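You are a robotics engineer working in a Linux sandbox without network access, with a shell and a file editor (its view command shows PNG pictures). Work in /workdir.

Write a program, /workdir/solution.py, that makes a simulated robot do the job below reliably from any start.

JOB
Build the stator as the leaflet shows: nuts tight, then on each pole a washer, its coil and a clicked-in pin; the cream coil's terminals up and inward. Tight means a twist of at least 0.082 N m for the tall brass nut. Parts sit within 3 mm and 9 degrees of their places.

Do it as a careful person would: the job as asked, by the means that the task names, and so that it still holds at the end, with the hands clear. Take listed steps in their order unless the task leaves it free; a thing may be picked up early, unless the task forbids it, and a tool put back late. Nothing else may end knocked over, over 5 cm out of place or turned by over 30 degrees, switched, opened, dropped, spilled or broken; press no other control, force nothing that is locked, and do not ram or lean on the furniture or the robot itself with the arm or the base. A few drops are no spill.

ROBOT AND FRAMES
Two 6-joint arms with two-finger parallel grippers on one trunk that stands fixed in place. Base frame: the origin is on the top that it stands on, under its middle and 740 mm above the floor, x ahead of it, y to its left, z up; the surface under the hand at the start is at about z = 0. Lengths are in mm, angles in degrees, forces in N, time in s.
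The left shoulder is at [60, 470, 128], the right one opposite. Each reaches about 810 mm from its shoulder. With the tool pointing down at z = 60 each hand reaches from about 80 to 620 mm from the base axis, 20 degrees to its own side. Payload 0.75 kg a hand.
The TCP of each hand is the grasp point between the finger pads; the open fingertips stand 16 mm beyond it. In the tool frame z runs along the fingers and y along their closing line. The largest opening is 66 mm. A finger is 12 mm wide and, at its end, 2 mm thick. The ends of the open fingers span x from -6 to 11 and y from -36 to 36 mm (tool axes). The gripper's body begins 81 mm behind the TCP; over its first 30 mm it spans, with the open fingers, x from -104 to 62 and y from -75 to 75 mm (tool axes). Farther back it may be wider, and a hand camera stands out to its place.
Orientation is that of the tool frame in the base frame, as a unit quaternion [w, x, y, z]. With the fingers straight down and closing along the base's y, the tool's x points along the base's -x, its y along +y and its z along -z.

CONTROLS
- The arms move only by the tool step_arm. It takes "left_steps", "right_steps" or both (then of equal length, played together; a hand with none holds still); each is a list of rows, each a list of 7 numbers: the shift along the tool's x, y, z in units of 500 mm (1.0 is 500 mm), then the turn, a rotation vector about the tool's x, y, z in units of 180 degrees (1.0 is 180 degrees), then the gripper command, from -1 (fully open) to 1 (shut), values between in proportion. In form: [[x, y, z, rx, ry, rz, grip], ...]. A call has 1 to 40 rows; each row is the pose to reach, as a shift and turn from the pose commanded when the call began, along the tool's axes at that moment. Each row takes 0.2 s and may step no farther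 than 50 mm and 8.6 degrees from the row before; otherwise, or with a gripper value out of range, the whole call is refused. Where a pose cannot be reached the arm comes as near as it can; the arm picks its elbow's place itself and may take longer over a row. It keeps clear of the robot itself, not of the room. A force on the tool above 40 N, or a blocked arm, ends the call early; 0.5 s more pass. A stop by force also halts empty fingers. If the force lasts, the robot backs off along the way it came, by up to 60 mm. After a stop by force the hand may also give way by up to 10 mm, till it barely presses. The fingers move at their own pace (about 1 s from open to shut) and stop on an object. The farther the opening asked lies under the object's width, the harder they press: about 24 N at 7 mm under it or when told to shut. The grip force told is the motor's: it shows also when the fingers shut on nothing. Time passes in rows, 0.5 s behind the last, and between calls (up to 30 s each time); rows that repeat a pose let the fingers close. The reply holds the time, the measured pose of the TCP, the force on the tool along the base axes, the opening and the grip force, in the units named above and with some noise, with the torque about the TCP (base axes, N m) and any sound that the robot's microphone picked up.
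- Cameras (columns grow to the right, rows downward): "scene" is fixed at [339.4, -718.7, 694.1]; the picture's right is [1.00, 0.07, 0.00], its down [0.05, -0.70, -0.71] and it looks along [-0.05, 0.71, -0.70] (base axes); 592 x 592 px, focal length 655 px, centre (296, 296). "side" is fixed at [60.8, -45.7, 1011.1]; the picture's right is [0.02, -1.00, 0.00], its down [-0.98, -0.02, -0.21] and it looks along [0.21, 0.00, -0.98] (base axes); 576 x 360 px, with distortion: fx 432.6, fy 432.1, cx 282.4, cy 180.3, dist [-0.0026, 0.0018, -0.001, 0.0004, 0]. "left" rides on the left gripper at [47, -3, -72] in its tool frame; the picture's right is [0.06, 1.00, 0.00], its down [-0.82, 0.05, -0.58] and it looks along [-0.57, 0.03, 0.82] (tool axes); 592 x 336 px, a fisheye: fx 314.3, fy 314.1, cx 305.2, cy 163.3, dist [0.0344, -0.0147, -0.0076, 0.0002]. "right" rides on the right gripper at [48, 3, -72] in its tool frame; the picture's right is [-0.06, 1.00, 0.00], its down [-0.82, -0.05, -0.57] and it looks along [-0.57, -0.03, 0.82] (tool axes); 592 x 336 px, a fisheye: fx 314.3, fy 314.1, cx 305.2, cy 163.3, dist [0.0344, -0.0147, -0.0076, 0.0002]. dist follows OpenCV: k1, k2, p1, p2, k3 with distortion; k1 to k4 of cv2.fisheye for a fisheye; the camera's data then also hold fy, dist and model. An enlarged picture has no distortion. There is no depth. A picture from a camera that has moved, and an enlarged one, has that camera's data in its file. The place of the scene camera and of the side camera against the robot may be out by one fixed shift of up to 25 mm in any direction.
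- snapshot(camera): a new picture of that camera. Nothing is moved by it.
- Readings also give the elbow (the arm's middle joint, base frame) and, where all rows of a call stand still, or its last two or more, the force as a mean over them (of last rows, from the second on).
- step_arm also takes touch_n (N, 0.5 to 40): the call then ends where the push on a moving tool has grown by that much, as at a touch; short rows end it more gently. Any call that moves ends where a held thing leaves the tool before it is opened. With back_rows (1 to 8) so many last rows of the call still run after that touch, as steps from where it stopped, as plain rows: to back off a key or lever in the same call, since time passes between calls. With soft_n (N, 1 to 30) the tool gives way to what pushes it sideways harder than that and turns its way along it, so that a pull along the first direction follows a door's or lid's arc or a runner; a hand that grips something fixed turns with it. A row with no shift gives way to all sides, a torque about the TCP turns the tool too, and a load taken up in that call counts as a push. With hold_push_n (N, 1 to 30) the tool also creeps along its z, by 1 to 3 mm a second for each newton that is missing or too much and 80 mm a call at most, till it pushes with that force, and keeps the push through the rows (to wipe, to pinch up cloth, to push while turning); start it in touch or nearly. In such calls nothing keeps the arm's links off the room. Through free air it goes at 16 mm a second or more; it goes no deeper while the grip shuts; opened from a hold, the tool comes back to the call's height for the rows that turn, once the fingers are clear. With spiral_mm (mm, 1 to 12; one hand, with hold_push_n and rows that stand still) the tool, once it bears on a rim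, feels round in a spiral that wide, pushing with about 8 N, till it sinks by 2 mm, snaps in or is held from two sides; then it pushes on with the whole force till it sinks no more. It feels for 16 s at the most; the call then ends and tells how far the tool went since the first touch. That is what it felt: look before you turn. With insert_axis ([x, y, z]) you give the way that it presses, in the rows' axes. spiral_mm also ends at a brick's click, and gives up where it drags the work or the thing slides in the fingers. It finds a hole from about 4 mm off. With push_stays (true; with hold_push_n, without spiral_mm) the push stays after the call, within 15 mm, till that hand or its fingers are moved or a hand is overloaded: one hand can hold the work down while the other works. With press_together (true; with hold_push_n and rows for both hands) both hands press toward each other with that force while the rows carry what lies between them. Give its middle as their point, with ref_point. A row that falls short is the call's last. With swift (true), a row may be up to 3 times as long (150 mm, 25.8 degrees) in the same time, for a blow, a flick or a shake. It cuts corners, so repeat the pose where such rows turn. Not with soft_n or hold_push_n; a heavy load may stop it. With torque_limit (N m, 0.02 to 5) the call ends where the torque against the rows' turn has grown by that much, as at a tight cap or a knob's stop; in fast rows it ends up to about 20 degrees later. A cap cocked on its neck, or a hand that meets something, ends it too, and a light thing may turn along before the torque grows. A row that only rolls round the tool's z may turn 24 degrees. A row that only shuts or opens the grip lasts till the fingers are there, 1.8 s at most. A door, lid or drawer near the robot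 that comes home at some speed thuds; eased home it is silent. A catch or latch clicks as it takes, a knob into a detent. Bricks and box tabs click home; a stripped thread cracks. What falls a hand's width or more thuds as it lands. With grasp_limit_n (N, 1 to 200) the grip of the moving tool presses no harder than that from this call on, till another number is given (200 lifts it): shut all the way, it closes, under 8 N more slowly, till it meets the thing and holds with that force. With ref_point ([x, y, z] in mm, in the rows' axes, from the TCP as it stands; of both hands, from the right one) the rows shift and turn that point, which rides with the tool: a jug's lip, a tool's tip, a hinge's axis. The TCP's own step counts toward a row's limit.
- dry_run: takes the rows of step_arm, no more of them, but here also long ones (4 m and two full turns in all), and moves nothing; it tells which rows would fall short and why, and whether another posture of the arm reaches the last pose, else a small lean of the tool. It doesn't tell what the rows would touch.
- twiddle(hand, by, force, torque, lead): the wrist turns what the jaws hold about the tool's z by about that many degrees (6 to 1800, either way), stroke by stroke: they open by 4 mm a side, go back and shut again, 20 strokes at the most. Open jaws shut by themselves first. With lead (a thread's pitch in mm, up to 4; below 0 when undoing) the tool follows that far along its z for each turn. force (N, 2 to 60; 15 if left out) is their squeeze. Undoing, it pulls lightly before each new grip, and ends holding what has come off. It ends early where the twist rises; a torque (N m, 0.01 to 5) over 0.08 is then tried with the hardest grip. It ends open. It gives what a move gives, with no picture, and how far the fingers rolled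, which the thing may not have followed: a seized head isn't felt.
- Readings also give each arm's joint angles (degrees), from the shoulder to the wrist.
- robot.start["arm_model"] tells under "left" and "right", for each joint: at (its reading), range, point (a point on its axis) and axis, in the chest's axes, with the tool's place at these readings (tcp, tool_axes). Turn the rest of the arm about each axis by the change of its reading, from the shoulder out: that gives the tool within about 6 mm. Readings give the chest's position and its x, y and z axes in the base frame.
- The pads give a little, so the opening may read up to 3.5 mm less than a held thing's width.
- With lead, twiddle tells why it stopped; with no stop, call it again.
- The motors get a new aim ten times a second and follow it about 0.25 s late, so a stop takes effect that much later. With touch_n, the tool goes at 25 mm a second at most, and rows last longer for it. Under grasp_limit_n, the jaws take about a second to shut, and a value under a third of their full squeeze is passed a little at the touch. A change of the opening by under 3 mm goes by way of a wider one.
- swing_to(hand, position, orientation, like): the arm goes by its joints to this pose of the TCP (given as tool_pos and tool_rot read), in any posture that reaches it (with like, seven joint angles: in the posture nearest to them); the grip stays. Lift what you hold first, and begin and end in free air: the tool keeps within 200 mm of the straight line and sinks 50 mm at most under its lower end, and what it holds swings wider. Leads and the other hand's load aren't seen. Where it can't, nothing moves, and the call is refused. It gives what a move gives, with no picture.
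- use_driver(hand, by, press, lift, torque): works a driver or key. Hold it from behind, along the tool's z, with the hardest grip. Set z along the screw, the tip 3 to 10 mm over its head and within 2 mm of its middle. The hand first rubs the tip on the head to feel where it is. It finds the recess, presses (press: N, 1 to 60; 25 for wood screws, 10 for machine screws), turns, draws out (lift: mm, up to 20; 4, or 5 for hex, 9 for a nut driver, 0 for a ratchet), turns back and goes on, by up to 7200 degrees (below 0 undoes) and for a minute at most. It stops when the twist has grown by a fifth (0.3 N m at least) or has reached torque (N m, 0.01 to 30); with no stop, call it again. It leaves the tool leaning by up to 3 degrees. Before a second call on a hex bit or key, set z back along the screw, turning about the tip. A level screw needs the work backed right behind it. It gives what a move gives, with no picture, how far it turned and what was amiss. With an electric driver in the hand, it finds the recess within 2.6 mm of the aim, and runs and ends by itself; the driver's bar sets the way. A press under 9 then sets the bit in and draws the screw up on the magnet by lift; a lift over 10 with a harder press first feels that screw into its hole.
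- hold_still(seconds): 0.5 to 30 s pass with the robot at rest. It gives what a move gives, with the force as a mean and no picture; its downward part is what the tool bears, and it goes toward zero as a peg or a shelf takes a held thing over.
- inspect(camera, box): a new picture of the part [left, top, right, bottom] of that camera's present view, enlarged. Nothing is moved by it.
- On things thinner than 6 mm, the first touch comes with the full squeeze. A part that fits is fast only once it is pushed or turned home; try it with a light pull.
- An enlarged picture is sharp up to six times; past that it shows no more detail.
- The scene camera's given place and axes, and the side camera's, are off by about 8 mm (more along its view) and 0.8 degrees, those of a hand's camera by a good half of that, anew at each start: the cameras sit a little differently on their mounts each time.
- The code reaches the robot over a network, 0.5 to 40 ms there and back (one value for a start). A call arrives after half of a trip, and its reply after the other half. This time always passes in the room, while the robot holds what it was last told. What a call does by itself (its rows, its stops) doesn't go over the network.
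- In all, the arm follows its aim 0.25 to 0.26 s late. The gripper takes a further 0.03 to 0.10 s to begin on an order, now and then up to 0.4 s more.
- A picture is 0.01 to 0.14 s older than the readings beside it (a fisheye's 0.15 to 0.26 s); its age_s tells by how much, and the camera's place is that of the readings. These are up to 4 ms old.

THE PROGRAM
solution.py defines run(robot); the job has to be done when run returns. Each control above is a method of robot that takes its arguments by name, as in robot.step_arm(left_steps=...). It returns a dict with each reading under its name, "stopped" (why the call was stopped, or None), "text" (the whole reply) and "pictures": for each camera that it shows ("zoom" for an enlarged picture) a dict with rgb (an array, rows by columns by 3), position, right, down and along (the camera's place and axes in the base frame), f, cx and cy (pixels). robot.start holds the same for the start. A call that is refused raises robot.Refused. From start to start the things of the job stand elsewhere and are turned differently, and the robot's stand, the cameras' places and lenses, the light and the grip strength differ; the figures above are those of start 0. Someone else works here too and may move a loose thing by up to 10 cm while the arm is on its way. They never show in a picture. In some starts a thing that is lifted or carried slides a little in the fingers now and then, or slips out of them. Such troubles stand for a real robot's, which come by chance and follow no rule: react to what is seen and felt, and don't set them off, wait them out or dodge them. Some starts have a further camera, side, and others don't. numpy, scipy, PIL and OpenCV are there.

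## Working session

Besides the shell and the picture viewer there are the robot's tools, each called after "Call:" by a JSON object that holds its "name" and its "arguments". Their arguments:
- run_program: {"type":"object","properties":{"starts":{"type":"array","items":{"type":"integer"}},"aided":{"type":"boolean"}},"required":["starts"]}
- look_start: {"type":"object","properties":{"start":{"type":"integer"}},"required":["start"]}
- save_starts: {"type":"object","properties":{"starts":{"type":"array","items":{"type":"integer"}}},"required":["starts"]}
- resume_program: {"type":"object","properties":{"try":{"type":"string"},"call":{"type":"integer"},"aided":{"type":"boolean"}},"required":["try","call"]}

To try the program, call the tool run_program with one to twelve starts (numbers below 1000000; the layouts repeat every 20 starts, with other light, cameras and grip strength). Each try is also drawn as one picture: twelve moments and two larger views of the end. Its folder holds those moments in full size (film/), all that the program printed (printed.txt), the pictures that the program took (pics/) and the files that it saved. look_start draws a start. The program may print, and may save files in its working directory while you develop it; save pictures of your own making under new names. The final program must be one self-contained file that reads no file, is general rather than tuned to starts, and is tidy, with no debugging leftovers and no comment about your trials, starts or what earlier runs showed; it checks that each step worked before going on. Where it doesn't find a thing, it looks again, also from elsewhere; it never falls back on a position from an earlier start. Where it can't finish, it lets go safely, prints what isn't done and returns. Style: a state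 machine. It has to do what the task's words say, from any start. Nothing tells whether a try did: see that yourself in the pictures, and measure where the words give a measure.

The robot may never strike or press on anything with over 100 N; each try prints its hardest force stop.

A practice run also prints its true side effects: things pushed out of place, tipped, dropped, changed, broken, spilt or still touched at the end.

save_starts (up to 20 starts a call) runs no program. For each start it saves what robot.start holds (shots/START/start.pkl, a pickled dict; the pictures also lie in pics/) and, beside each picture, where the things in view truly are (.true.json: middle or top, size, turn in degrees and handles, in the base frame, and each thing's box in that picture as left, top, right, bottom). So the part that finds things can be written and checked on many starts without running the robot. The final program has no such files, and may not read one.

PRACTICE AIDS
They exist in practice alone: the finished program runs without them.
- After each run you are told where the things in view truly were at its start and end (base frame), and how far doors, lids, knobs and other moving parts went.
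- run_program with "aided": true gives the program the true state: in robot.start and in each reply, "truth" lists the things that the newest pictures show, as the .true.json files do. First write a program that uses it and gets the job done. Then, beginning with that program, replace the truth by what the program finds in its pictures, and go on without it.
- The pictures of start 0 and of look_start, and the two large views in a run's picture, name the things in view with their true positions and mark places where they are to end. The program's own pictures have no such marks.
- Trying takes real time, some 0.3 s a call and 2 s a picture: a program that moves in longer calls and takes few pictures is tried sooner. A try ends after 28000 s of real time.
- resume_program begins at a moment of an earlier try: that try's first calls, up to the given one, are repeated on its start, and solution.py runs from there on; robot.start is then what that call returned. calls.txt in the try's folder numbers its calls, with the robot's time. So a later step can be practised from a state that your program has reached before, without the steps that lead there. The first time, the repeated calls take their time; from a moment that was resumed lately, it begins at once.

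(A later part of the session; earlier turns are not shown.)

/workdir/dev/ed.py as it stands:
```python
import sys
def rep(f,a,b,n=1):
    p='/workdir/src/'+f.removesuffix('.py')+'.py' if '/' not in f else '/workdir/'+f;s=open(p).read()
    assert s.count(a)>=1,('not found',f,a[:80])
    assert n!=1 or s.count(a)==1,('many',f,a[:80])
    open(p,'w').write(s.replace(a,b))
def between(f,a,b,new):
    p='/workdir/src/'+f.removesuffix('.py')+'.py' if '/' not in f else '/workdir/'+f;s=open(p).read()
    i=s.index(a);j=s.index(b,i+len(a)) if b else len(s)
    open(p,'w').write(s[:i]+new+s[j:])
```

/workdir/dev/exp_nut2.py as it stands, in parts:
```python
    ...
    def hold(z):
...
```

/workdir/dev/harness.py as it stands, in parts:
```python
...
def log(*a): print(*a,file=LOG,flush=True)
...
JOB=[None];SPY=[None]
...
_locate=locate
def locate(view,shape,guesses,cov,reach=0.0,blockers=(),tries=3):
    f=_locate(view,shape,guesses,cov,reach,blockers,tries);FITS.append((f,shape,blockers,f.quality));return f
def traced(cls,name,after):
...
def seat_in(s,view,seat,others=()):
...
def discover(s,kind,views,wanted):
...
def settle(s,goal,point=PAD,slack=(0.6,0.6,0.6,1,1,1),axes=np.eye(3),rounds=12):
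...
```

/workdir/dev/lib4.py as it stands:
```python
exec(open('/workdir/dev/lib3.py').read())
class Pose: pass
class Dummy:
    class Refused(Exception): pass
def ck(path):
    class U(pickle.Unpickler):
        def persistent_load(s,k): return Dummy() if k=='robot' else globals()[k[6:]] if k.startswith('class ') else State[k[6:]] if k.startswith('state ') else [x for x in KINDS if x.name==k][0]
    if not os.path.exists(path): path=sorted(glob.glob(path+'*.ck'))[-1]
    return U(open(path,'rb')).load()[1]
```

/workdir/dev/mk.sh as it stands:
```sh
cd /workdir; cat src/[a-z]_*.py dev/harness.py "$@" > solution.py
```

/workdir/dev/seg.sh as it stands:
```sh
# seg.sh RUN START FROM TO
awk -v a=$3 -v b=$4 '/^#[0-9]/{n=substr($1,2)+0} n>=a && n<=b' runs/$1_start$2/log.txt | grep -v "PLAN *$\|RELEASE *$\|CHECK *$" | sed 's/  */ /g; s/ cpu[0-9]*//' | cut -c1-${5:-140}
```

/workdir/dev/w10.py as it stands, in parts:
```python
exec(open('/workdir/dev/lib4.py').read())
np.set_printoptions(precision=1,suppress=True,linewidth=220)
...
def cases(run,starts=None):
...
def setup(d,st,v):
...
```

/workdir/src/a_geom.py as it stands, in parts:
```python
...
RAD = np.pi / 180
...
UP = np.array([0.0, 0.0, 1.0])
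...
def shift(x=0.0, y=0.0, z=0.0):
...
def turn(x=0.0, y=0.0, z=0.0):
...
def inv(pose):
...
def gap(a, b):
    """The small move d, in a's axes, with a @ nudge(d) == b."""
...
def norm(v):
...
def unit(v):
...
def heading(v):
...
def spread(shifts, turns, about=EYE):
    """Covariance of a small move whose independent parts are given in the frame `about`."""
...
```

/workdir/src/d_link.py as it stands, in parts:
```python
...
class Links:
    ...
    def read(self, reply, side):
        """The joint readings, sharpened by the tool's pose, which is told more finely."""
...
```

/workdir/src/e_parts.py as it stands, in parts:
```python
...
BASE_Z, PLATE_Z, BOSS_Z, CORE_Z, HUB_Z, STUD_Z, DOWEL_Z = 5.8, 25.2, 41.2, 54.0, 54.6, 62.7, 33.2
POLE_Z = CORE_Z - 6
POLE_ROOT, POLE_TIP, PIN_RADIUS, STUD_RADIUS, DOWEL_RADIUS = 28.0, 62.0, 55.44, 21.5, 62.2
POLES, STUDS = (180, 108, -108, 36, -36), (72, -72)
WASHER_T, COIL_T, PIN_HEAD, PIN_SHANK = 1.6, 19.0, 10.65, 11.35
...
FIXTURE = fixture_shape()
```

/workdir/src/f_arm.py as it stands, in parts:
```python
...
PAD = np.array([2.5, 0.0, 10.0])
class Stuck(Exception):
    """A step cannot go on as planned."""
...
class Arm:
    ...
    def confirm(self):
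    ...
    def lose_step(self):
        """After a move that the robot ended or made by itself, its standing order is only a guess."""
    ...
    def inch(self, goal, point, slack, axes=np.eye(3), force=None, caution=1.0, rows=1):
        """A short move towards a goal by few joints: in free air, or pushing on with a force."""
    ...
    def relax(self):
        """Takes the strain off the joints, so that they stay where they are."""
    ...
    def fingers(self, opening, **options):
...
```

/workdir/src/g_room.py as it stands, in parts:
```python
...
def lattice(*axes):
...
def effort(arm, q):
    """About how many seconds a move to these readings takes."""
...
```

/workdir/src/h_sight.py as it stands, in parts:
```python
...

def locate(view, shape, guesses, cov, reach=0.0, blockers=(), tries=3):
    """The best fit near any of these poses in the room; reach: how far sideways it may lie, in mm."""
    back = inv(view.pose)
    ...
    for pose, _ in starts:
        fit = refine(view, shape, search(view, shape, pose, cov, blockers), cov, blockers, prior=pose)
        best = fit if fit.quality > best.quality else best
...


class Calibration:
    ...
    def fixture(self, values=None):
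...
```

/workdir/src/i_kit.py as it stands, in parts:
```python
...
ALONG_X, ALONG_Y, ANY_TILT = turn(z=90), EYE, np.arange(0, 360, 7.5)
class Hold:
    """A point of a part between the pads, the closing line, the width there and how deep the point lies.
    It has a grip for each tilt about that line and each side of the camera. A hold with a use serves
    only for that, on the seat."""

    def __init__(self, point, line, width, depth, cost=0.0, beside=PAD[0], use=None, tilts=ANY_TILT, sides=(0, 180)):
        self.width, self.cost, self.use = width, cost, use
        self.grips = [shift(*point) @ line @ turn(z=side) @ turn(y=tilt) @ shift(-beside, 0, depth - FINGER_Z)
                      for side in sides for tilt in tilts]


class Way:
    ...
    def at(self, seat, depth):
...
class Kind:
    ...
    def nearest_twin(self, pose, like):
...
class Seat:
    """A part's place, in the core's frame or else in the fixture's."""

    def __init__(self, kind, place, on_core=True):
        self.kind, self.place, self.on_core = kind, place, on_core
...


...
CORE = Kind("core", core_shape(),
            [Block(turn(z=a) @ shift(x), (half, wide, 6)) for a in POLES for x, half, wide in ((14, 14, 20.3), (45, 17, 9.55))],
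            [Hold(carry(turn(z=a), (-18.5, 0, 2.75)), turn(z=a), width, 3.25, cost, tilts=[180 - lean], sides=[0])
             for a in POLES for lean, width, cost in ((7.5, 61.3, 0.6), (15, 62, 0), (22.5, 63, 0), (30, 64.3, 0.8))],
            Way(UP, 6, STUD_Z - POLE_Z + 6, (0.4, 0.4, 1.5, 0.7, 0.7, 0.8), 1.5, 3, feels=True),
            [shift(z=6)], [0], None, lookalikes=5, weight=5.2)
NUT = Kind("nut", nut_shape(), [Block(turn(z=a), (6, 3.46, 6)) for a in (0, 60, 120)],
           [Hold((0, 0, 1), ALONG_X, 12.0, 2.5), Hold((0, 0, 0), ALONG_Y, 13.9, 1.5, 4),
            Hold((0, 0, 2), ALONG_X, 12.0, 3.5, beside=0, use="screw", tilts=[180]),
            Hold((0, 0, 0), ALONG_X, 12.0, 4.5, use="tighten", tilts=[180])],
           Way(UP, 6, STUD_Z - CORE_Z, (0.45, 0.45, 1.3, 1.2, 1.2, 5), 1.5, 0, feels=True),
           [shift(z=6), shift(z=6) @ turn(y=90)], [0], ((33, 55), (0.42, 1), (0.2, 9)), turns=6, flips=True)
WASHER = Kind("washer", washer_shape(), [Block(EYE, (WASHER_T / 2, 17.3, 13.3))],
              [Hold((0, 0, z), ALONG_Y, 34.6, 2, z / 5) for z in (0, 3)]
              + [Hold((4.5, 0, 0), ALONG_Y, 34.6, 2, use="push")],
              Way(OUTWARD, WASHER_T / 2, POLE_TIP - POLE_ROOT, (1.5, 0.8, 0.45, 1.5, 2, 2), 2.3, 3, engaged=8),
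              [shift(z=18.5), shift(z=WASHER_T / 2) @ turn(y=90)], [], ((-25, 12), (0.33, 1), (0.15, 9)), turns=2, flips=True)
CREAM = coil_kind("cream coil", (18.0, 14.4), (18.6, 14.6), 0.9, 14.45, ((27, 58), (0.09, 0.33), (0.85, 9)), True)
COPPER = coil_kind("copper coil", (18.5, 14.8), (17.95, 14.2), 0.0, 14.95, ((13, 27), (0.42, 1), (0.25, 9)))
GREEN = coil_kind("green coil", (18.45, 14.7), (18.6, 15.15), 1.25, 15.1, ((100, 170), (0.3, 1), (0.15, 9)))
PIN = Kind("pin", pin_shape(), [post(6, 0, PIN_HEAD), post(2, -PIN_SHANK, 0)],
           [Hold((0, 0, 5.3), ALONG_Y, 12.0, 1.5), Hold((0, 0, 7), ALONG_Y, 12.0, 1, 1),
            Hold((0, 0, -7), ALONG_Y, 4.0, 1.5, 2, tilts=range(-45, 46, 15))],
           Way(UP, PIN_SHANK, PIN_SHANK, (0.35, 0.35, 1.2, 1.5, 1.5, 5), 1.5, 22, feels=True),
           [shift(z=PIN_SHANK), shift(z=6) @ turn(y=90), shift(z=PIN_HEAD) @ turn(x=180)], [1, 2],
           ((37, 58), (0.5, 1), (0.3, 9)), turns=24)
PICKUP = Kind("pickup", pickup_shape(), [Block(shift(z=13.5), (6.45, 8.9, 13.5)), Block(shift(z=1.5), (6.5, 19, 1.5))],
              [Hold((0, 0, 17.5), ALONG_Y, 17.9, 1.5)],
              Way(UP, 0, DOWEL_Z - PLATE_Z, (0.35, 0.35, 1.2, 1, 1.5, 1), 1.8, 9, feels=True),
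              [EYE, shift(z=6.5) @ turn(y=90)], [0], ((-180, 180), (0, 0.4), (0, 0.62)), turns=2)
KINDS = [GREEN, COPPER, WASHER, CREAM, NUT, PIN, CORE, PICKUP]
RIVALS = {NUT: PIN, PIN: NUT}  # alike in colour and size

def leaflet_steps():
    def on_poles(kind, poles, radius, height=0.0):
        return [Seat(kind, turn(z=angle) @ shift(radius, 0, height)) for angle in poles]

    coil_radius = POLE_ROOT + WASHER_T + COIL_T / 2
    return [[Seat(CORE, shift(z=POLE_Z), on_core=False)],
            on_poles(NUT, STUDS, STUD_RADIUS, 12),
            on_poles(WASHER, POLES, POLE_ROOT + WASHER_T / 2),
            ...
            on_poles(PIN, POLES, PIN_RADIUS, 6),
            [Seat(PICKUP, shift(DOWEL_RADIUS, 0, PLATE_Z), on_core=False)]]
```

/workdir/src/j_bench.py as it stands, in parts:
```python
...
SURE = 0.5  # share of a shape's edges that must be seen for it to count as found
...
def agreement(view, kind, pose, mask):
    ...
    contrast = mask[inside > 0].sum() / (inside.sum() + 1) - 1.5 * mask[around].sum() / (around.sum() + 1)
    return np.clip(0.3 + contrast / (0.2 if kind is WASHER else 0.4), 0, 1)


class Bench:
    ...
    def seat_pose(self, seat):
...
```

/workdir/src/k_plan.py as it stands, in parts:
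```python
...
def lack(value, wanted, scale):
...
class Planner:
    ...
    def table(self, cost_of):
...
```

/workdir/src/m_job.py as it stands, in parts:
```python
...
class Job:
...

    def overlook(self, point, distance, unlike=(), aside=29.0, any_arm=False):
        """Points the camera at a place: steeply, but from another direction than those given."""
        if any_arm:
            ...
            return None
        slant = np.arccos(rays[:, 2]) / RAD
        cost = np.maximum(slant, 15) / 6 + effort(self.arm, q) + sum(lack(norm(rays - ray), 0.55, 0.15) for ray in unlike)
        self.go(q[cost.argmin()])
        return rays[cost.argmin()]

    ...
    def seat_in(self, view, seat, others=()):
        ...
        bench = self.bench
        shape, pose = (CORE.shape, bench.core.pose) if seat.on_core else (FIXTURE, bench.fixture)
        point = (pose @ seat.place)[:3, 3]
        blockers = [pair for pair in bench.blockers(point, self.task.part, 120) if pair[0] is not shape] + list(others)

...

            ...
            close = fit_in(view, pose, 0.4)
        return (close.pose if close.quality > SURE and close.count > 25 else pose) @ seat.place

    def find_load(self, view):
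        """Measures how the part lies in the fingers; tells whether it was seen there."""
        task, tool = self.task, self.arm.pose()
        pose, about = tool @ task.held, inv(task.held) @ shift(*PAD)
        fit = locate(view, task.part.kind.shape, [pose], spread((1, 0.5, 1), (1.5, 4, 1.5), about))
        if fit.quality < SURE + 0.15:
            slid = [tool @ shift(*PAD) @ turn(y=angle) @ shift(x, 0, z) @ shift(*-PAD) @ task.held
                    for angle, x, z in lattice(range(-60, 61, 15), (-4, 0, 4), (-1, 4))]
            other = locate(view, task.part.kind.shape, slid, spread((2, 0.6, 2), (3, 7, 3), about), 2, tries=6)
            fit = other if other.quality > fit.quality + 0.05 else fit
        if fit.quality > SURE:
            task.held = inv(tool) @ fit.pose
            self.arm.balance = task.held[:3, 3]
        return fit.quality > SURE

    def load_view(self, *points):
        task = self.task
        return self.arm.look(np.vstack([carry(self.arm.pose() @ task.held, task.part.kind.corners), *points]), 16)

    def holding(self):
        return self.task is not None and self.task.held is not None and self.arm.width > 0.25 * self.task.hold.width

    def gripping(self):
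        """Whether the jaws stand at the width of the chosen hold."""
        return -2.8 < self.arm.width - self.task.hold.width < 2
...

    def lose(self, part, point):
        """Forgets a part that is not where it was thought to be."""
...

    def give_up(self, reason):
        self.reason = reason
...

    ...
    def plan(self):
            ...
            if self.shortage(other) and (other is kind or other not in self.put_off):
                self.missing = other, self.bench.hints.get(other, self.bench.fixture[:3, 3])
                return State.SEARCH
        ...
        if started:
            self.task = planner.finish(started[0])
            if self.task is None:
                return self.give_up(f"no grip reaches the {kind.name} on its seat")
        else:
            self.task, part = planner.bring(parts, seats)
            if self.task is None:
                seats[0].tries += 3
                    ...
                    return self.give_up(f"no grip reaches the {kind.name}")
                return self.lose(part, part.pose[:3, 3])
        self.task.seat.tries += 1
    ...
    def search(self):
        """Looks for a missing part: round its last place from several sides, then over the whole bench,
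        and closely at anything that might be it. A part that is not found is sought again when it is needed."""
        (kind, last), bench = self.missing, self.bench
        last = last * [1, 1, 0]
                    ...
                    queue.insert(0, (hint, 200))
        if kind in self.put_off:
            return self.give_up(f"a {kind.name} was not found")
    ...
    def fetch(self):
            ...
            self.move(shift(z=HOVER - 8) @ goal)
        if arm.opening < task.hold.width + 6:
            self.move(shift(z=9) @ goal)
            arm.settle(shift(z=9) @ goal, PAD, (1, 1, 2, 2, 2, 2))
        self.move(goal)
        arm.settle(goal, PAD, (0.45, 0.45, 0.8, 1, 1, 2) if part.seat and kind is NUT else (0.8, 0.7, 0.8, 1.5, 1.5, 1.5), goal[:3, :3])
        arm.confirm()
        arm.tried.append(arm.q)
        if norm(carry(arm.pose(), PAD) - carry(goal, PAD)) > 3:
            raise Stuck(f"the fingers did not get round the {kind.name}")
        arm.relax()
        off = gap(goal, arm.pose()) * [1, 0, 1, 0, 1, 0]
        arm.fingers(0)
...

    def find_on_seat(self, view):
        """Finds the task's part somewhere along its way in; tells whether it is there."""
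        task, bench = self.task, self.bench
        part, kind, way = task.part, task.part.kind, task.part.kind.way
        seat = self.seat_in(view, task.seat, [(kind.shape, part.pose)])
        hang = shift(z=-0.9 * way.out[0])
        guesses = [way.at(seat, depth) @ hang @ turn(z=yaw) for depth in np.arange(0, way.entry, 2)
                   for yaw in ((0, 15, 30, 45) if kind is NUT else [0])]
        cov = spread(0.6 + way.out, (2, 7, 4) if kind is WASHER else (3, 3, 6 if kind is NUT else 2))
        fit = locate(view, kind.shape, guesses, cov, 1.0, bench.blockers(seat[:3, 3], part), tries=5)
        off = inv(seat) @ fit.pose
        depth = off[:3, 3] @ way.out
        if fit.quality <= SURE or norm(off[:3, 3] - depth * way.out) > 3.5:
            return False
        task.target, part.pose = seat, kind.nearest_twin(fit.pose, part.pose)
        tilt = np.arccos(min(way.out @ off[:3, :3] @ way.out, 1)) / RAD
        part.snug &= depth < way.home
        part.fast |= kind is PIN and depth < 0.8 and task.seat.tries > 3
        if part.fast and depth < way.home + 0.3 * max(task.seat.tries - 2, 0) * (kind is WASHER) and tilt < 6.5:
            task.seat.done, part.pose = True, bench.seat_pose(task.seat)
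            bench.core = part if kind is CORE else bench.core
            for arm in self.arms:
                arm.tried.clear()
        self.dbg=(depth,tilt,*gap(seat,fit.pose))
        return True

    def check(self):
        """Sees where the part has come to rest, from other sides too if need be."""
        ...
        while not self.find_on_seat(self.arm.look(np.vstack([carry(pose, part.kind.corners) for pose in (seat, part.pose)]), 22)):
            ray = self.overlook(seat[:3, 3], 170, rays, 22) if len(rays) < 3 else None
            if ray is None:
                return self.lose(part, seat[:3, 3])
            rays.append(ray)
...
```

```bash
cd /workdir; cp -r src src_032; cat > /tmp/e.py <<'EOF'
import sys;sys.path.insert(0,'/workdir/dev')
from ed import *
# locate: boldness
rep('h_sight','''def locate(view, shape, guesses, cov, reach=0.0, blockers=(), tries=3):
    """The best fit near any of these poses in the room; reach: how far sideways it may lie, in mm."""''',
'''def locate(view, shape, guesses, cov, reach=0.0, blockers=(), tries=3, boldness=1.0):
    """The best fit near any of these poses in the room; reach: how far sideways it may lie, in mm;
    boldness: the share of cov that is searched for other fits than the nearest."""''')
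rep('h_sight','search(view, shape, pose, cov, blockers), cov','search(view, shape, pose, boldness * cov, blockers), cov')
between('m_job','    def find_load(self, view):','    def load_view(','''    def find_load(self, view):
        """Measures how the part lies in the fingers; tells whether it was seen there.
        To count as slid or swung, it must suit the picture clearly better that way."""
        task, tool, shape = self.task, self.arm.pose(), self.task.part.kind.shape
        pose, about = tool @ task.held, inv(task.held) @ shift(*PAD)
        blockers = self.bench.blockers(pose[:3, 3], task.part)
        near, far = spread((1, 0.5, 1), (1.5, 4, 1.5), about), spread((2, 0.6, 2), (3, 7, 3), about)
        down = -tool[2, :3] * [1, 0, 1]
        slid = [tool @ shift(*down * depth) @ task.held for depth in (0, 3, 6, 9, 12)]
        swung = [tool @ shift(*PAD) @ turn(y=angle) @ shift(x, 0, z) @ shift(*-PAD) @ task.held
                 for angle, x, z in lattice(range(-60, 61, 15), (-4, 0, 4), (-1, 4))]
        fit = nearest = locate(view, shape, [pose], near, 0, blockers, boldness=0.05)
        for guesses, cov, reach, least in (([pose], near, 0, SURE), (slid, far, 0, SURE + 0.1), (swung, far, 2, SURE + 0.1)):
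            other = locate(view, shape, guesses, cov, reach, blockers, tries=6)
            other.quality *= min(1.2 * other.count / max(nearest.count, 1), 1)
            fit = other if other.quality > max(fit.quality + 0.05, least) else fit
            if fit.quality > SURE + 0.15:
                break
        if fit.quality > SURE:
            task.held = inv(tool) @ fit.pose
            self.arm.balance = task.held[:3, 3]
        return fit.quality > SURE

''')
# core: no feeling, keep its yaw; nuts belong to the fixture
rep('i_kit','(0.4, 0.4, 1.5, 0.7, 0.7, 0.8), 1.5, 3, feels=True),','(0.4, 0.4, 1.5, 0.7, 0.7, 0.8), 1.5, 3),')
rep('i_kit','''    def on_poles(kind, poles, radius, height=0.0):
        return [Seat(kind, turn(z=angle) @ shift(radius, 0, height)) for angle in poles]
''','''    def on_poles(kind, poles, radius, height=0.0):
        return [Seat(kind, turn(z=angle) @ shift(radius, 0, height), on_core=True) for angle in poles]
''')
rep('i_kit','shift(z=POLE_Z), on_core=False)','shift(z=POLE_Z))')
rep('i_kit','on_poles(NUT, STUDS, STUD_RADIUS, 12),','[Seat(NUT, turn(z=angle) @ shift(STUD_RADIUS, 0, CORE_Z + 6)) for angle in STUDS],')
rep('i_kit','PLATE_Z), on_core=False)]]','PLATE_Z))]]')
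rep('i_kit','def __init__(self, kind, place, on_core=True):','def __init__(self, kind, place, on_core=False):')
rep('m_job','''        shape, pose = (CORE.shape, bench.core.pose) if seat.on_core else (FIXTURE, bench.fixture)
        point = (pose @ seat.place)[:3, 3]
''','''        shape, pose = (FIXTURE, bench.fixture) if seat.kind in (CORE, PICKUP) else (CORE.shape, bench.core.pose)
        point, place = bench.seat_pose(seat)[:3, 3], inv(pose) @ bench.seat_pose(seat)
''')
rep('m_job','else pose) @ seat.place','else pose) @ place')
between('m_job','    def find_on_seat(self, view):','    def check(self):','''    def find_on_seat(self, view):
        """Finds the task's part somewhere along its way in; tells whether it is there."""
        task, bench = self.task, self.bench
        part, kind, way = task.part, task.part.kind, task.part.kind.way
        seat = self.seat_in(view, task.seat, [(kind.shape, part.pose)])
        hang = shift(z=-0.9 * way.out[0])
        guesses = [way.at(seat, depth) @ hang @ turn(z=yaw) for depth in np.arange(0, way.entry, 2)
                   for yaw in {NUT: (0, 15, 30, 45), WASHER: (0, -14, 14)}.get(kind, [0])]
        cov = spread(0.6 + way.out, (2, 7, 4) if kind is WASHER else (3, 3, 6 if kind is NUT else 2))
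        fit = locate(view, kind.shape, guesses, cov, 1.0, bench.blockers(seat[:3, 3], part), tries=6)
        off = inv(seat) @ fit.pose
        depth = off[:3, 3] @ way.out
        if fit.quality <= SURE or norm(off[:3, 3] - depth * way.out) > 3.5:
            return False
        task.target, part.pose = seat, kind.nearest_twin(fit.pose, part.pose)
        tilt = np.arccos(min(way.out @ off[:3, :3] @ way.out, 1)) / RAD
        part.snug &= depth < way.home
        part.fast |= kind is PIN and depth < 0.8 and task.seat.tries > 3
        if part.fast and depth < way.home and tilt < 6.5:
            self.accept(task.seat, heading(off[:, 0]) if kind is CORE else 0.0)
        self.dbg=(depth,tilt,*gap(seat,fit.pose))
        return True

''')
rep('m_job','''    def give_up(self, reason):''','''    def accept(self, seat, yaw=0.0):
        """Takes a seat as done. The core has some play on its studs, so its own yaw is kept."""
        seat.done, seat.part.pose = True, self.bench.seat_pose(seat) @ turn(z=yaw)
        if seat.kind is CORE:
            self.bench.core = seat.part
        for arm in self.arms:
            arm.tried.clear()

    def give_up(self, reason):''')
rep('m_job','''            self.task = planner.finish(started[0])
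            if self.task is None:
''','''            self.task = planner.finish(started[0])
            if kind is WASHER and (self.task is None or started[0].tries > 4):  # its coil will push it the rest of the way
                self.accept(started[0])
                return State.PLAN
            if self.task is None:
''')
# fetch
rep('m_job','''        if arm.opening < task.hold.width + 6:
            self.move(shift(z=9) @ goal)
            arm.settle(shift(z=9) @ goal, PAD, (1, 1, 2, 2, 2, 2))
        self.move(goal)
        arm.settle(goal, PAD, (0.45, 0.45, 0.8, 1, 1, 2) if part.seat and kind is NUT else (0.8, 0.7, 0.8, 1.5, 1.5, 1.5), goal[:3, :3])
        arm.confirm()
''','''        if arm.opening < task.hold.width + 6 or kind is PIN and not part.seat:
            self.move(shift(z=12) @ goal)
            arm.settle(shift(z=12) @ goal, PAD, (1.3, 1.3, 2, 2, 2, 2))
        self.move(goal)
        slack = np.array((0.45, 0.45, 0.8, 1, 1, 2) if part.seat and kind is NUT else (0.8, 0.7, 0.8, 1.5, 1.5, 1.5))
        arm.settle(goal, PAD, slack, goal[:3, :3])
        arm.confirm()
''')
rep('m_job','''        arm.relax()
        off = gap(goal''','''        if task.hold.scrapes and not part.seat:
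            arm.inch(shift(z=-1.5) @ goal, PAD, (2, 2, 0.4, 3, 3, 3), force=-2 * UP, rows=2)
        else:
            arm.relax()
            arm.settle(goal, PAD, 1.7 * slack, goal[:3, :3], rounds=5)
        off = gap(goal''')
rep('i_kit','''    only for that, on the seat."""

    def __init__(self, point, line, width, depth, cost=0.0, beside=PAD[0], use=None, tilts=ANY_TILT, sides=(0, 180)):
        self.width, self.cost, self.use = width, cost, use
''','''    only for that, on the seat. One that scrapes needs the fingertips down on the table."""

    def __init__(self, point, line, width, depth, cost=0.0, beside=PAD[0], use=None, scrapes=False,
                 tilts=ANY_TILT, sides=(0, 180)):
        self.width, self.cost, self.use, self.scrapes = width, cost, use, scrapes
''')
rep('i_kit','''              + [Hold((4.5, 0, 0), ALONG_Y, 34.6, 2, use="push")],''','''              + [Hold((4.5, 0, 0), ALONG_Y, 34.6, 2, use="push")]
              + [Hold((0, 0, 0), ALONG_Y, 34.6, 0, 4, corner, scrapes=True, tilts=90 + way * np.arange(30, 60, 7.5), sides=[0])
                 for corner, way in ((8, -1), (-2, 1))],''')
rep('i_kit','''            Hold((0, 0, -7), ALONG_Y, 4.0, 1.5, 2, tilts=range(-45, 46, 15))],''','''            Hold((0, 0, -7), ALONG_Y, 4.0, 1.5, 2, tilts=range(-45, 46, 15)),
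            Hold((0, 0, PIN_HEAD), ALONG_Y, 0.0, -1.8, use="push", tilts=(172.5, 180, 187.5))],''')
# search
rep('m_job','''    def overlook(self, point, distance, unlike=(), aside=29.0, any_arm=False):
        """Points the camera at a place: steeply, but from another direction than those given."""''','''    def overlook(self, point, distance, unlike=(), slant=0.0, aside=29.0, any_arm=False):
        """Points the camera at a place, at about this slant and from another direction than those given."""''')
rep('m_job','''        slant = np.arccos(rays[:, 2]) / RAD
        cost = np.maximum(slant, 15) / 6 + effort(self.arm, q) + sum(lack(norm(rays - ray), 0.55, 0.15) for ray in unlike)
''','''        slants = np.maximum(np.arccos(rays[:, 2]) / RAD, 15)
        cost = np.abs(slants - slant) / 6 + effort(self.arm, q) + sum(lack(norm(rays - ray), 0.55, 0.15) for ray in unlike)
''')
rep('m_job','self.overlook(seat[:3, 3], 170, rays, 22)','self.overlook(seat[:3, 3], 170, rays, aside=22)')
between('m_job','    def lose(self, part, point):','    def accept(','''    def lose(self, part, fell_by=None):
        """Forgets a part that is not where it was thought to be; it may have fallen on the way to a point."""
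        self.bench.parts.remove(part)
        if part.seat:
            part.seat.part, part.seat.done = None, False
        ends = np.array([part.pose[:3, 3] if fell_by is None else fell_by, part.pose[:3, 3]])
        self.task, self.missing = None, (part.kind, np.linspace(*ends, int(norm(ends[1] - ends[0]) / 130 + 1.5)))
        return State.SEARCH

''')
rep('m_job','self.missing = other, self.bench.hints.get(other, self.bench.fixture[:3, 3])','self.missing = other, [self.bench.hints.get(other, self.bench.fixture[:3, 3])]')
rep('m_job','self.lose(part, part.pose[:3, 3])','self.lose(part)',2)
rep('m_job','self.lose(part, seat[:3, 3])','self.lose(part)')
between('m_job','        (kind, last), bench = self.missing, self.bench','        if kind in self.put_off:','''        (kind, places), bench = self.missing, self.bench
        hints = [place * [1, 1, 0] for place in places]
        spots = sorted(self.spots(), key=lambda spot: norm(spot - hints[0]))
        queue = [(place, distance, slant) for distance, slant in ((300, 0), (240, 30), (240, 30)) for place in hints]
        queue += [(spot, 330, slant) for slant in (0, 30) for spot in spots]
        seen = {}
        while queue:
            spot, distance, slant = queue.pop(0)
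            rays = seen.setdefault(tuple(spot), [])
            ray = self.overlook(spot, distance, rays, slant, any_arm=True)
            if ray is not None:
                rays.append(ray)
                if bench.discover(kind, [self.wide_view()], 1):
                    return State.PLAN
                hint = bench.hints.get(kind, hints[0]) * [1, 1, 0]
                if norm(hints - hint).min() > 30 and len(hints) < 10:
                    hints.append(hint)
                    queue.insert(0, (hint, 200, 30))
''')
rep('m_job','round its last place from several sides','round its last places from several sides')
rep('j_bench','''    return np.clip(0.3 + contrast / (0.2 if kind is WASHER else 0.4), 0, 1)''','''    side_on = 1 - (unit(pose[:3, 3] - view.pose[:3, 3]) @ pose[:3, 0]) ** 2  # a coil's flange hides its winding
    usual = 0.2 if kind is WASHER else 0.4 * max(side_on, 0.3) if kind in COILS else 0.4
    return np.clip(0.3 + contrast / usual, 0, 1)''')
rep('i_kit','RIVALS = {','COILS = (CREAM, COPPER, GREEN)\nRIVALS = {')
rep('dev/harness.py','''def locate(view,shape,guesses,cov,reach=0.0,blockers=(),tries=3):
    f=_locate(view,shape,guesses,cov,reach,blockers,tries)''','''def locate(view,shape,guesses,cov,reach=0.0,blockers=(),tries=3,boldness=1.0):
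    f=_locate(view,shape,guesses,cov,reach,blockers,tries,boldness)''')
EOF
python3 /tmp/e.py; sh dev/mk.sh; cat > dev/w11.py <<'EOF'
exec(open('/workdir/dev/w10.py').read().split("if __name__")[0])
want={(22,758),(21,1142),(28,1103),(25,252),(22,77),(31,842),(29,705),(28,706),(26,665),(28,856),(21,966),(21,669),(27,893),(25,1179),(21,161),(31,99)}
for d,st,v,q0 in cases('032'):
    if (int(d[-2:]),v) not in want: continue
    j,view,t,tool=setup(d,st,v);j.arm.q=view.q;h=t.held;t0=time.time();r=Job.find_load(j,view)
    print(d[-2:],v,st[1],t.part.kind.name,q0,r,t.held[:3,3]-h[:3,3],gap(h,t.held)[3:],'%.1fs'%(time.time()-t0))
EOF
python3 dev/w11.py; python3 dev/w9.py 032_start25 696 931 "[160,213,9]"
```

```text
21 161 CARRY core 0.88 True [-1.3  0.2 -4.3] [  6.9 -10.5   0.3] 0.5s
21 669 CARRY washer 0.94 True [-1.3  0.1 -0.2] [-0.4 -1.   0.3] 0.4s
21 966 ENTER green coil 0.83 True [ 0.2  0.1 -0.4] [ 0.   0.1 -0. ] 0.4s
21 1142 CARRY pin 0.94 True [ 2.1  0.5 -5.4] [ -3.2 -14.7   1.4] 0.6s
22 77 CARRY core 0.9 True [-2.6  0.  -5.7] [ -7.5 -16.5   0.4] 0.4s
22 758 CARRY green coil 0.53 True [1.5 0.6 9.4] [ 0.1 -4.8  0.8] 0.5s
25 252 CARRY nut 0.95 True [ 1.2 -0.1  2.2] [-0.2 -0.3  0.1] 0.4s
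25 1179 CARRY pin 0.94 True [1.2 0.5 1.1] [ 3.1 -1.2  0. ] 0.4s
26 665 ENTER washer 0.68 True [-0.2 -0.   0.2] [-0.1 -0.5 -0. ] 0.3s
27 893 CARRY pin 0.79 True [0.9 0.2 1.3] [-0.4 -0.4  0. ] 0.4s
28 706 ENTER washer 0.67 True [ 0.1 -0.  -0.2] [ 0.1 -0.6  0.1] 0.4s
28 856 ENTER green coil 0.75 True [0.  0.1 0. ] [-0.3 -0.1  0.2] 0.3s
28 1103 CARRY pin 0.86 True [-3.1 -0.5  1.1] [-3.4  3.3 -0.1] 0.4s
29 705 ENTER washer 0.71 True [ 0.1  0.  -0.2] [ 0.  -0.2 -0.1] 0.3s
31 99 CARRY core 0.92 True [-3.3 -0.1 -5.9] [ -7.7 -16.9   0.5] 0.4s
31 842 CARRY green coil 0.77 True [-0.1  0.1  1.6] [ 0.1 -2.6  0. ] 0.4s
716 slant 29 dist 353 5 [('q0.65 a1.00', array([161.7, 214.1,   9.2]))] others [] 2.7s
718 slant 12 dist 191 0 [] others [] 0.0s
746 slant 28 dist 352 3 [('q0.66 a1.00', array([161.3, 213.4,   9.1]))] others [] 1.6s
748 slant 12 dist 190 0 [] others [] 0.0s
764 slant 4 dist 310 0 [] others [] 0.0s
772 slant 19 dist 336 0 [] others [] 0.0s
786 slant 31 dist 357 2 [('q0.44 a1.00', array([165.7, 209.9,   9.6]))] others [] 1.0s
798 slant 27 dist 347 1 [('q0.71 a1.00', array([161.5, 211.6,   9.7]))] others [] 0.4s
804 slant 36 dist 381 1 [('q0.50 a1.00', array([163.1, 216.5,   9.2]))] others [] 0.4s
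806 slant 16 dist 291 0 [] others [] 0.0s
808 slant 13 dist 229 0 [] others [] 0.0s
810 slant 30 dist 233 1 [('q0.69 a1.00', array([160.3, 212.9,   9.7]))] others [] 0.5s
812 slant 13 dist 317 0 [] others [] 0.0s
814 slant 20 dist 331 0 [] others [] 0.0s
816 slant 21 dist 336 0 [] others [] 0.0s
836 slant 20 dist 332 0 [] others [] 0.0s
838 slant 21 dist 336 1 [] others [] 0.5s
844 slant 20 dist 330 0 [] others [] 0.0s
887 slant 28 dist 353 1 [('q0.67 a1.00', array([161.4, 214.1,   9.2]))] others [] 0.4s
889 slant 11 dist 189 0 [] others [] 0.0s
897 slant 15 dist 327 1 [] others [] 0.9s
903 slant 10 dist 315 0 [] others [] 0.0s
917 slant 31 dist 358 2 [('q0.43 a1.00', array([166. , 209.7,   9.7]))] others [] 1.0s
925 slant 23 dist 340 1 [('q0.74 a0.86', array([161.4, 212.9,   9.5]))] others [] 0.4s
931 slant 35 dist 376 1 [('q0.77 a1.00', array([159.5, 213.5,   9.4]))] others [] 0.4s
```

```bash
cd /workdir; sh dev/seg.sh 032 25 680 700 220; sh dev/seg.sh 032 31 715 745 220 | head -20; grep -h "FETCH washer\|CARRY washer" runs/032_start23/log.txt | head; cat dev/slips.py; ls runs | tail -5; head -3 runs/032_start23/calls.txt
```

```text
 base q0.88 n585/1 [-0.36 1.66 0.18 -0.01 -0.27 1.92]
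 onseat v685 q0.90 n357/1 True [-0.16 0.47 -0.16 -0.01 -1.32 -0.3 0.46 0.09] done
#685 t1067 FETCH copper coil left (162,202) seat-108 lean7 try1 miss0
 examine v687 q0.92 n427/1 [ 0.31 -1.24 0.11 0.26 -0.87 0.57] z 15.0
 settle True 3 [ 0.4 0.47 0.72 -0.28 -0.22 0.09]
#695 t1084 CARRY copper coil left (162,201) seat-108 lean8 try1 miss0
 #696 stopped in row 14 (left hand): the held thing left the tool; the commanded pose is now the measured one ['heard: thud', 'stopped in row 14 (left hand): the held thing left the tool; the commanded pose is now the me
 TROUBLE Stuck('the left arm was stopped: stopped in row 14 (left hand): the held thing left the tool; the commanded pose is now the measured one')
#696 t1087 RECOVER copper coil left (162,201) seat-108 lean8 try1 miss0
#696 t1087 SEARCH 
 discover copper coil [699] MISSING
 discover copper coil [701] MISSING
 discover copper coil [703] MISSING
 discover copper coil [705] MISSING
 discover copper coil [709] MISSING
 discover copper coil [711] MISSING
 discover copper coil [713] MISSING
 discover copper coil [716] MISSING
 discover copper coil [718] MISSING
 discover copper coil [721] MISSING
 discover copper coil [723] (378,-107,28|1.0 q0.68) 
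 base q0.83 n143/1 [-0.86 -1.42 0.44 0.1 -0. -0.81]
 onseat v717 q0.82 n175/1 True [ 0.12 0.85 0.12 -0.72 -0.48 -0.07 0.83 0.15] done
#717 t1133 FETCH copper coil left (291,122) seat108 lean7 try1 miss0
 examine v721 q0.92 n421/1 [ 1.06 -0.81 0.13 -0.13 0.06 -0.08] z 15.1
 settle True 3 [ 0.85 -0.57 0.35 -0.18 -0.91 -0.03]
#729 t1157 CARRY copper coil left (292,123) seat108 lean7 try1 miss0
 #730 stopped in row 10 (left hand): the held thing left the tool; the commanded pose is now the measured one ['stopped in row 10 (left hand): the held thing left the tool; the commanded pose is now the measured one']
 TROUBLE Stuck('the left arm was stopped: stopped in row 10 (left hand): the held thing left the tool; the commanded pose is now the measured one')
#730 t1160 RECOVER copper coil left (292,123) seat108 lean7 try1 miss0
#732 t1163 SEARCH 
 discover copper coil [735] (298,122,15|1.0 q0.67) 
#735 t1166 FETCH copper coil left (298,122) seat108 lean15 try2 miss0
 examine v738 q0.94 n420/1 [ 0.56 0.95 -0.37 0.44 0.2 -0.01] z 14.8
 settle True 1 [ 0.51 0.2 0.69 0.42 0.09 -0.3 ]
#744 t1184 CARRY copper coil left (299,122) seat108 lean16 try2 miss0
 load v746 q0.81 n322/1 [ 0.38 0.01 -0.07 -0.61 0.22 0.09] w 36.3
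#376 t646 cpu86 FETCH washer right (284,-224) seat180 lean7 try1 miss0
#384 t661 cpu88 FETCH washer right (269,-321) seat-108 lean7 try1 miss0
#395 t682 cpu89 CARRY washer right (269,-320) seat-108 lean6 try1 miss0
#414 t711 cpu91 FETCH washer right (336,-87) seat-108 lean15 try2 miss0
#427 t728 cpu93 FETCH washer right (288,-192) seat180 lean8 try2 miss0
#437 t748 cpu93 CARRY washer right (288,-193) seat180 lean6 try2 miss0
#452 t770 cpu95 FETCH washer right (313,-53) seat180 lean15 try3 miss0
#465 t787 cpu97 FETCH washer right (279,-256) seat-36 lean7 try1 miss0
#472 t801 cpu98 CARRY washer right (278,-258) seat-36 lean7 try1 miss0
#490 t826 cpu100 FETCH washer right (376,-73) seat-36 lean15 try2 miss0
import sys,glob,re,numpy as np
for d in sorted(glob.glob(f'/workdir/runs/{sys.argv[1]}_start*'),key=lambda d:int(d.split('start')[1])):
    out=[]
    for l in open(d+'/log.txt'):
        if m:=re.match(r'#(\d+) t\d+ cpu\d+ ([A-Z_]+) ?(\w*)',l):
            st=m[2]
            if st=='FETCH': k=m[3];n=0
        if m:=re.match(r'   load v(\d+) q(\S+) \S+ \[(.*)\] w (\S+)',l):
            g=np.array(m[3].split(),float);n+=1
            if float(m[2])<.5 or (np.abs(g[:3]).max()>2 or np.abs(g[3:5]).max()>5 if n==1 else np.abs(g[:3]).max()>.8 or np.abs(g[3:5]).max()>2.5):
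                out.append('%s v%s/%d q%s %s'%(k,m[1],n,m[2],' '.join('%.0f'%x if i>2 else '%.1f'%x for i,x in enumerate(g))))
    print(d.split('start')[1],' | '.join(out))
032_start29
032_start31
032_start33
033_start22
034_start31
1 0.8 s swing_to
2 3.9 s step_arm
3 4.7 s swing_to
```

```bash
cd /workdir; cat > dev/drop.py <<'EOF'

# forced drops: DROPS maps a kind's name to the share of the carry after which the fingers let go
DROPS={}
_follow=Arm.follow
def follow(self,path,*a,**k):
    j=JOB[0];t=j and j.task
    if t and t.held is not None and len(path)>7 and t.part.kind.name in DROPS and __import__('sys')._getframe(1).f_code.co_name=='travel':
        n=max(int(len(path)*DROPS.pop(t.part.kind.name)),1);_follow(self,path[:n]);log('   FORCED DROP',t.part.kind.name,self.pose()[:3,3])
        self.fingers(t.hold.width+12);self.fingers(0);self.lose_step();raise Stuck('forced drop')
    return _follow(self,path,*a,**k)
Arm.follow=follow
EOF
cat > dev/opt.py <<'EOF'
RESUME='/workdir/runs/032_start23/c0395_bring.ck'
DROPS={'washer':0.45}
UNTIL=lambda job,state: state is State.PLAN and any(s.done for s in job.steps[2]) or SPY[0].n>560
EOF
sh dev/mk.sh dev/drop.py dev/opt.py; ls runs/032_start23/c039*
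```

```text
runs/032_start23/c0395_bring.ck
runs/032_start23/c0398_enter.ck
```

Call:
{"name": "resume_program", "arguments": {"try": "032_start23", "call": 395}}

```text
start 23: the program ran to its end; ended at 748 s after 43 calls; force stops 0; side effects: none; picture: runs/035_start23/film.png
truly, at the start (base frame, mm): five-pole core middle [289.0, 210.0, 6.0], turned -125.0 degrees; red pole washer middle [289.0, -191.0, 19.0], turned -98.0 degrees; cream source coil middle [218.0, -13.0, 18.0], turned -4.0 degrees; red pole washer middle [285.0, -222.0, 19.0], turned -98.0 degrees; copper lighting coil middle [242.0, 68.0, 15.0], turned 43.0 degrees; red pole washer middle [281.0, -254.0, 19.0], turned -98.0 degrees; green charging coil middle [164.0, -168.0, 15.0], turned -85.0 degrees; red pole washer middle [276.0, -286.0, 19.0], turned -98.0 degrees; green charging coil middle [340.0, 87.0, 15.0], turned -70.0 degrees; red pole washer middle [272.0, -318.0, 19.0], turned -98.0 degrees; copper lighting coil middle [81.0, 47.0, 15.0], turned -154.0 degrees; black pickup middle [594.0, -317.0, 14.0], turned -54.0 degrees; tall brass nut middle [258.0, -143.0, 6.0], turned 80.0 degrees; tall brass nut middle [403.0, 60.0, 6.0], turned -35.0 degrees; yellow locking pin middle [554.0, -217.0, 11.0], turned 79.0 degrees; yellow locking pin middle [470.0, -383.0, 11.0], turned -21.0 degrees
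truly, at the end (base frame, mm): five-pole core middle [344.0, -50.0, 48.0], turned -90.0 degrees; red pole washer middle [290.0, -191.0, 19.0], turned -98.0 degrees; cream source coil middle [218.0, -13.0, 18.0], turned -4.0 degrees; red pole washer middle [285.0, -223.0, 19.0], turned -98.0 degrees; copper lighting coil middle [242.0, 68.0, 15.0], turned 43.0 degrees; red pole washer middle [339.0, -78.0, 47.0], turned 72.0 degrees; green charging coil middle [164.0, -168.0, 15.0], turned -85.0 degrees; red pole washer middle [277.0, -286.0, 19.0], turned -98.0 degrees; green charging coil middle [340.0, 87.0, 15.0], turned -70.0 degrees; red pole washer middle [330.0, -214.0, 1.0], turned 155.0 degrees; copper lighting coil middle [81.0, 47.0, 15.0], turned -154.0 degrees; black pickup middle [594.0, -317.0, 14.0], turned -54.0 degrees; tall brass nut middle [355.0, -70.0, 60.0], turned 60.0 degrees; tall brass nut middle [355.0, -30.0, 60.0], turned 163.0 degrees; yellow locking pin middle [554.0, -217.0, 11.0], turned 79.0 degrees; yellow locking pin middle [470.0, -383.0, 11.0], turned -21.0 degrees
#398 forced drop; search washer
Not done: washer, washer, washer, washer, cream coil, copper coil, copper coil, green coil, green coil, pin, pin, pin, pin, pin, pickup ().
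```

```bash
cd /workdir; cut -c1-190 runs/035_start23/log.txt | head -20
```

```text
#395 t682 cpu1 CARRY washer right (269,-320) seat-108 lean6 try1 miss0
   FORCED DROP washer [ 300.32 -250.73  108.24]
   TROUBLE Stuck('forced drop')
#398 t689 cpu1 RECOVER washer right (269,-320) seat-108 lean6 try1 miss0
#398 t689 cpu1 SEARCH 
   discover washer [401] (327,-217,1|-0.0 q0.87) 
#401 t692 cpu2 PLAN 
#401 t692 cpu3 FETCH washer right (279,-256) seat-108 lean8 try2 miss0
   examine v403 q0.73 n139/1 [-3.01  0.97  0.36  0.14 -1.94  0.9 ] z 18.9
   settle True 1 [-0.3  -0.07 -0.1   0.11 -0.   -0.11]
   settle True 0 [-0.37 -0.27 -0.07  0.22  0.05 -0.16]
#409 t706 cpu3 CARRY washer right (278,-259) seat-108 lean6 try2 miss0
   load v412 q0.93 n171/2 [-0.5  -0.01 -0.49  0.2  -3.38  0.38] w 33.8
#412 t713 cpu4 ENTER 
   load v414 q0.90 n171/2 [-0.05  0.07  0.14  0.11  0.02  0.11] w 33.8
   base q0.89 n496/1 [ 0.72 -0.06 -0.32 -0.05 -0.08  0.18]
   settle True 1 [-0.58  0.04 -0.13 -0.15 -0.98  0.11]
   slide_on 32.4 -> 22.1 [22.12 -0.64 -0.11  0.02  0.13 -0.19] F [-0.1  0.   0.5]
#417 t721 cpu4 PUSH 
   slide_on 22.1 -> 5.8 [ 5.83 -0.04  0.2   0.03 -0.01 -0.17] F [-1.2 -0.8  0.8]
```

```bash
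cd /workdir; cat > dev/opt.py <<'EOF'
RESUME='/workdir/runs/032_start23/c0395_bring.ck'
DROPS={'washer':0.45}
UNTIL=lambda job,state: state is State.PLAN and any(s.done for s in job.steps[2]) or SPY[0].n>500
_bring=Planner.bring
def bring(self,parts,seats):
    r=_bring(self,[p for p in parts if p.pose[2,3]<5] or parts,seats);log('   costs',self.dbg);return r
Planner.bring=bring
EOF
sh dev/mk.sh dev/drop.py dev/opt.py
```

```text
(no output)
```

Call:
{"name": "resume_program", "arguments": {"try": "032_start23", "call": 395}}

```text
start 23: the program ran to its end; ended at 709 s after 15 calls; force stops 0; side effects: none; picture: runs/036_start23/film.png
truly, at the start (base frame, mm): five-pole core middle [289.0, 210.0, 6.0], turned -125.0 degrees; red pole washer middle [289.0, -191.0, 19.0], turned -98.0 degrees; cream source coil middle [218.0, -13.0, 18.0], turned -4.0 degrees; red pole washer middle [285.0, -222.0, 19.0], turned -98.0 degrees; copper lighting coil middle [242.0, 68.0, 15.0], turned 43.0 degrees; red pole washer middle [281.0, -254.0, 19.0], turned -98.0 degrees; green charging coil middle [164.0, -168.0, 15.0], turned -85.0 degrees; red pole washer middle [276.0, -286.0, 19.0], turned -98.0 degrees; green charging coil middle [340.0, 87.0, 15.0], turned -70.0 degrees; red pole washer middle [272.0, -318.0, 19.0], turned -98.0 degrees; copper lighting coil middle [81.0, 47.0, 15.0], turned -154.0 degrees; black pickup middle [594.0, -317.0, 14.0], turned -54.0 degrees; tall brass nut middle [258.0, -143.0, 6.0], turned 80.0 degrees; tall brass nut middle [403.0, 60.0, 6.0], turned -35.0 degrees; yellow locking pin middle [554.0, -217.0, 11.0], turned 79.0 degrees; yellow locking pin middle [470.0, -383.0, 11.0], turned -21.0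 degrees
truly, at the end (base frame, mm): five-pole core middle [344.0, -50.0, 48.0], turned -90.0 degrees; red pole washer middle [290.0, -191.0, 19.0], turned -98.0 degrees; cream source coil middle [218.0, -13.0, 18.0], turned -4.0 degrees; red pole washer middle [285.0, -223.0, 19.0], turned -98.0 degrees; copper lighting coil middle [242.0, 68.0, 15.0], turned 43.0 degrees; red pole washer middle [281.0, -255.0, 19.0], turned -98.0 degrees; green charging coil middle [164.0, -168.0, 15.0], turned -85.0 degrees; red pole washer middle [277.0, -286.0, 19.0], turned -98.0 degrees; green charging coil middle [340.0, 87.0, 15.0], turned -70.0 degrees; red pole washer middle [327.0, -230.0, 7.0], turned -10.0 degrees; copper lighting coil middle [81.0, 47.0, 15.0], turned -154.0 degrees; black pickup middle [594.0, -317.0, 14.0], turned -54.0 degrees; tall brass nut middle [355.0, -70.0, 60.0], turned 60.0 degrees; tall brass nut middle [355.0, -30.0, 60.0], turned 163.0 degrees; yellow locking pin middle [554.0, -217.0, 11.0], turned 79.0 degrees; yellow locking pin middle [470.0, -383.0, 11.0], turned -21.0 degrees
#398 forced drop; search washer; search washer; search washer; search washer; search washer
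Not done: washer, washer, washer, washer, washer, cream coil, copper coil, copper coil, green coil, green coil, pin, pin, pin, pin, pin, pickup (no grip reaches the washer).
```

```bash
cd /workdir; cut -c1-190 runs/036_start23/log.txt | head -70
```

```text
#395 t682 cpu1 CARRY washer right (269,-320) seat-108 lean6 try1 miss0
   FORCED DROP washer [ 299.85 -250.35  107.04]
   TROUBLE Stuck('forced drop')
#398 t688 cpu1 RECOVER washer right (269,-320) seat-108 lean6 try1 miss0
#398 t688 cpu1 SEARCH 
   discover washer [401] (327,-233,1|-0.0 q0.63) 
#401 t691 cpu1 PLAN 
   costs [[1000. 1000. 1000. 1000. 1000.]]
#401 t691 cpu2 SEARCH 
   discover washer [403] (325,-233,2|-0.0 q0.82) 
#403 t695 cpu3 PLAN 
   costs [[1000. 1000. 1000. 1000. 1000.]]
#403 t695 cpu4 SEARCH 
   discover washer [405] (326,-233,2|-0.0 q0.79) 
#405 t698 cpu4 PLAN 
   costs [[1000. 1000. 1000. 1000. 1000.]]
#405 t698 cpu6 SEARCH 
   discover washer [407] (325,-234,2|-0.0 q0.83) 
#407 t702 cpu6 PLAN 
   costs [[1000. 1000. 1000. 1000. 1000.]]
#407 t702 cpu7 SEARCH 
   discover washer [409] (326,-233,2|-0.0 q0.84) 
#409 t705 cpu8 PLAN 
   costs [[1000. 1000. 1000. 1000. 1000.]]
END #410 t710 rss140 no grip reaches the washer
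```

```bash
cd /workdir; python3 dev/mont.py /tmp/m.png 3 500 runs/036_start23/v0403.jpg runs/036_start23/v0405.jpg runs/036_start23/v0407.jpg
```

```text
(no output)
```

View /tmp/m.png

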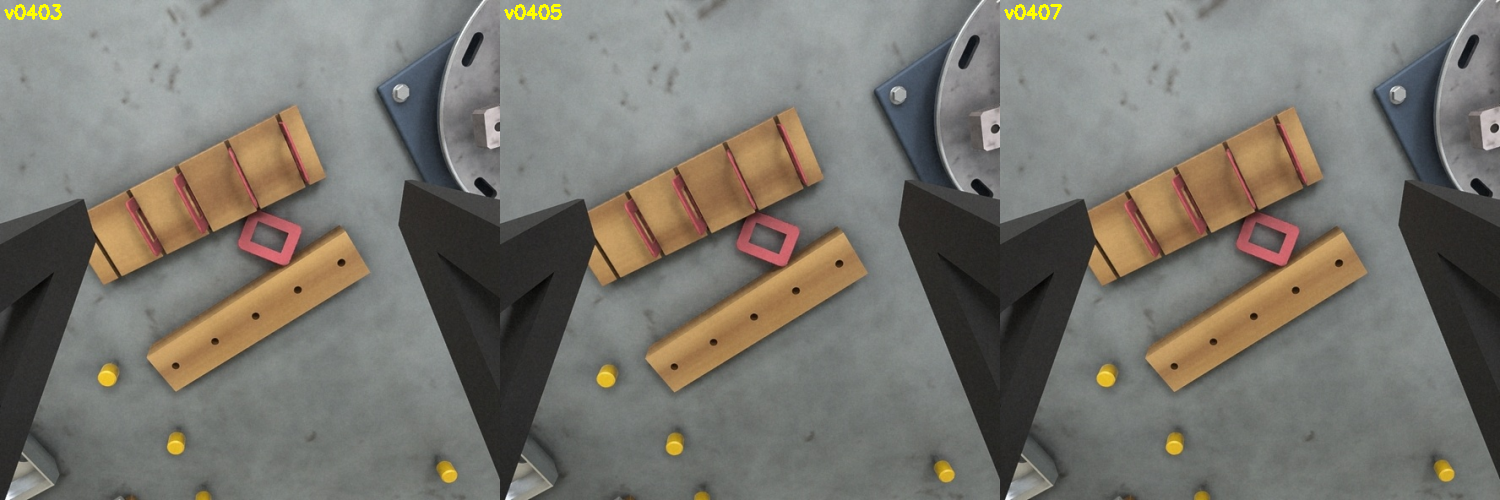

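```bash
cd /workdir; for f in runs/0*/log.txt; do awk -v f=$f '/FETCH|CARRY/{l=$0} /left the tool/&&/^     #/{print f, substr(l,1,70), $4,$5}' $f; done | cut -c1-150; ls -d runs/02[5-9]_* runs/03[0-2]_* | sed 's/_start.*//' | uniq -c
```

```text
runs/026_start8/log.txt #122 t264 cpu69 FETCH nut right (353,-132) seat72 lean0 try2 miss0 row 2
runs/032_start25/log.txt #695 t1084 cpu114 CARRY copper coil left (162,201) seat-108 lean8 try1 row 14
runs/032_start31/log.txt #729 t1157 cpu111 CARRY copper coil left (292,123) seat108 lean7 try1  row 10
      1 runs/025
      4 runs/026
      1 runs/027
      1 runs/028
     12 runs/029
      1 runs/030
      1 runs/031
     12 runs/032
```

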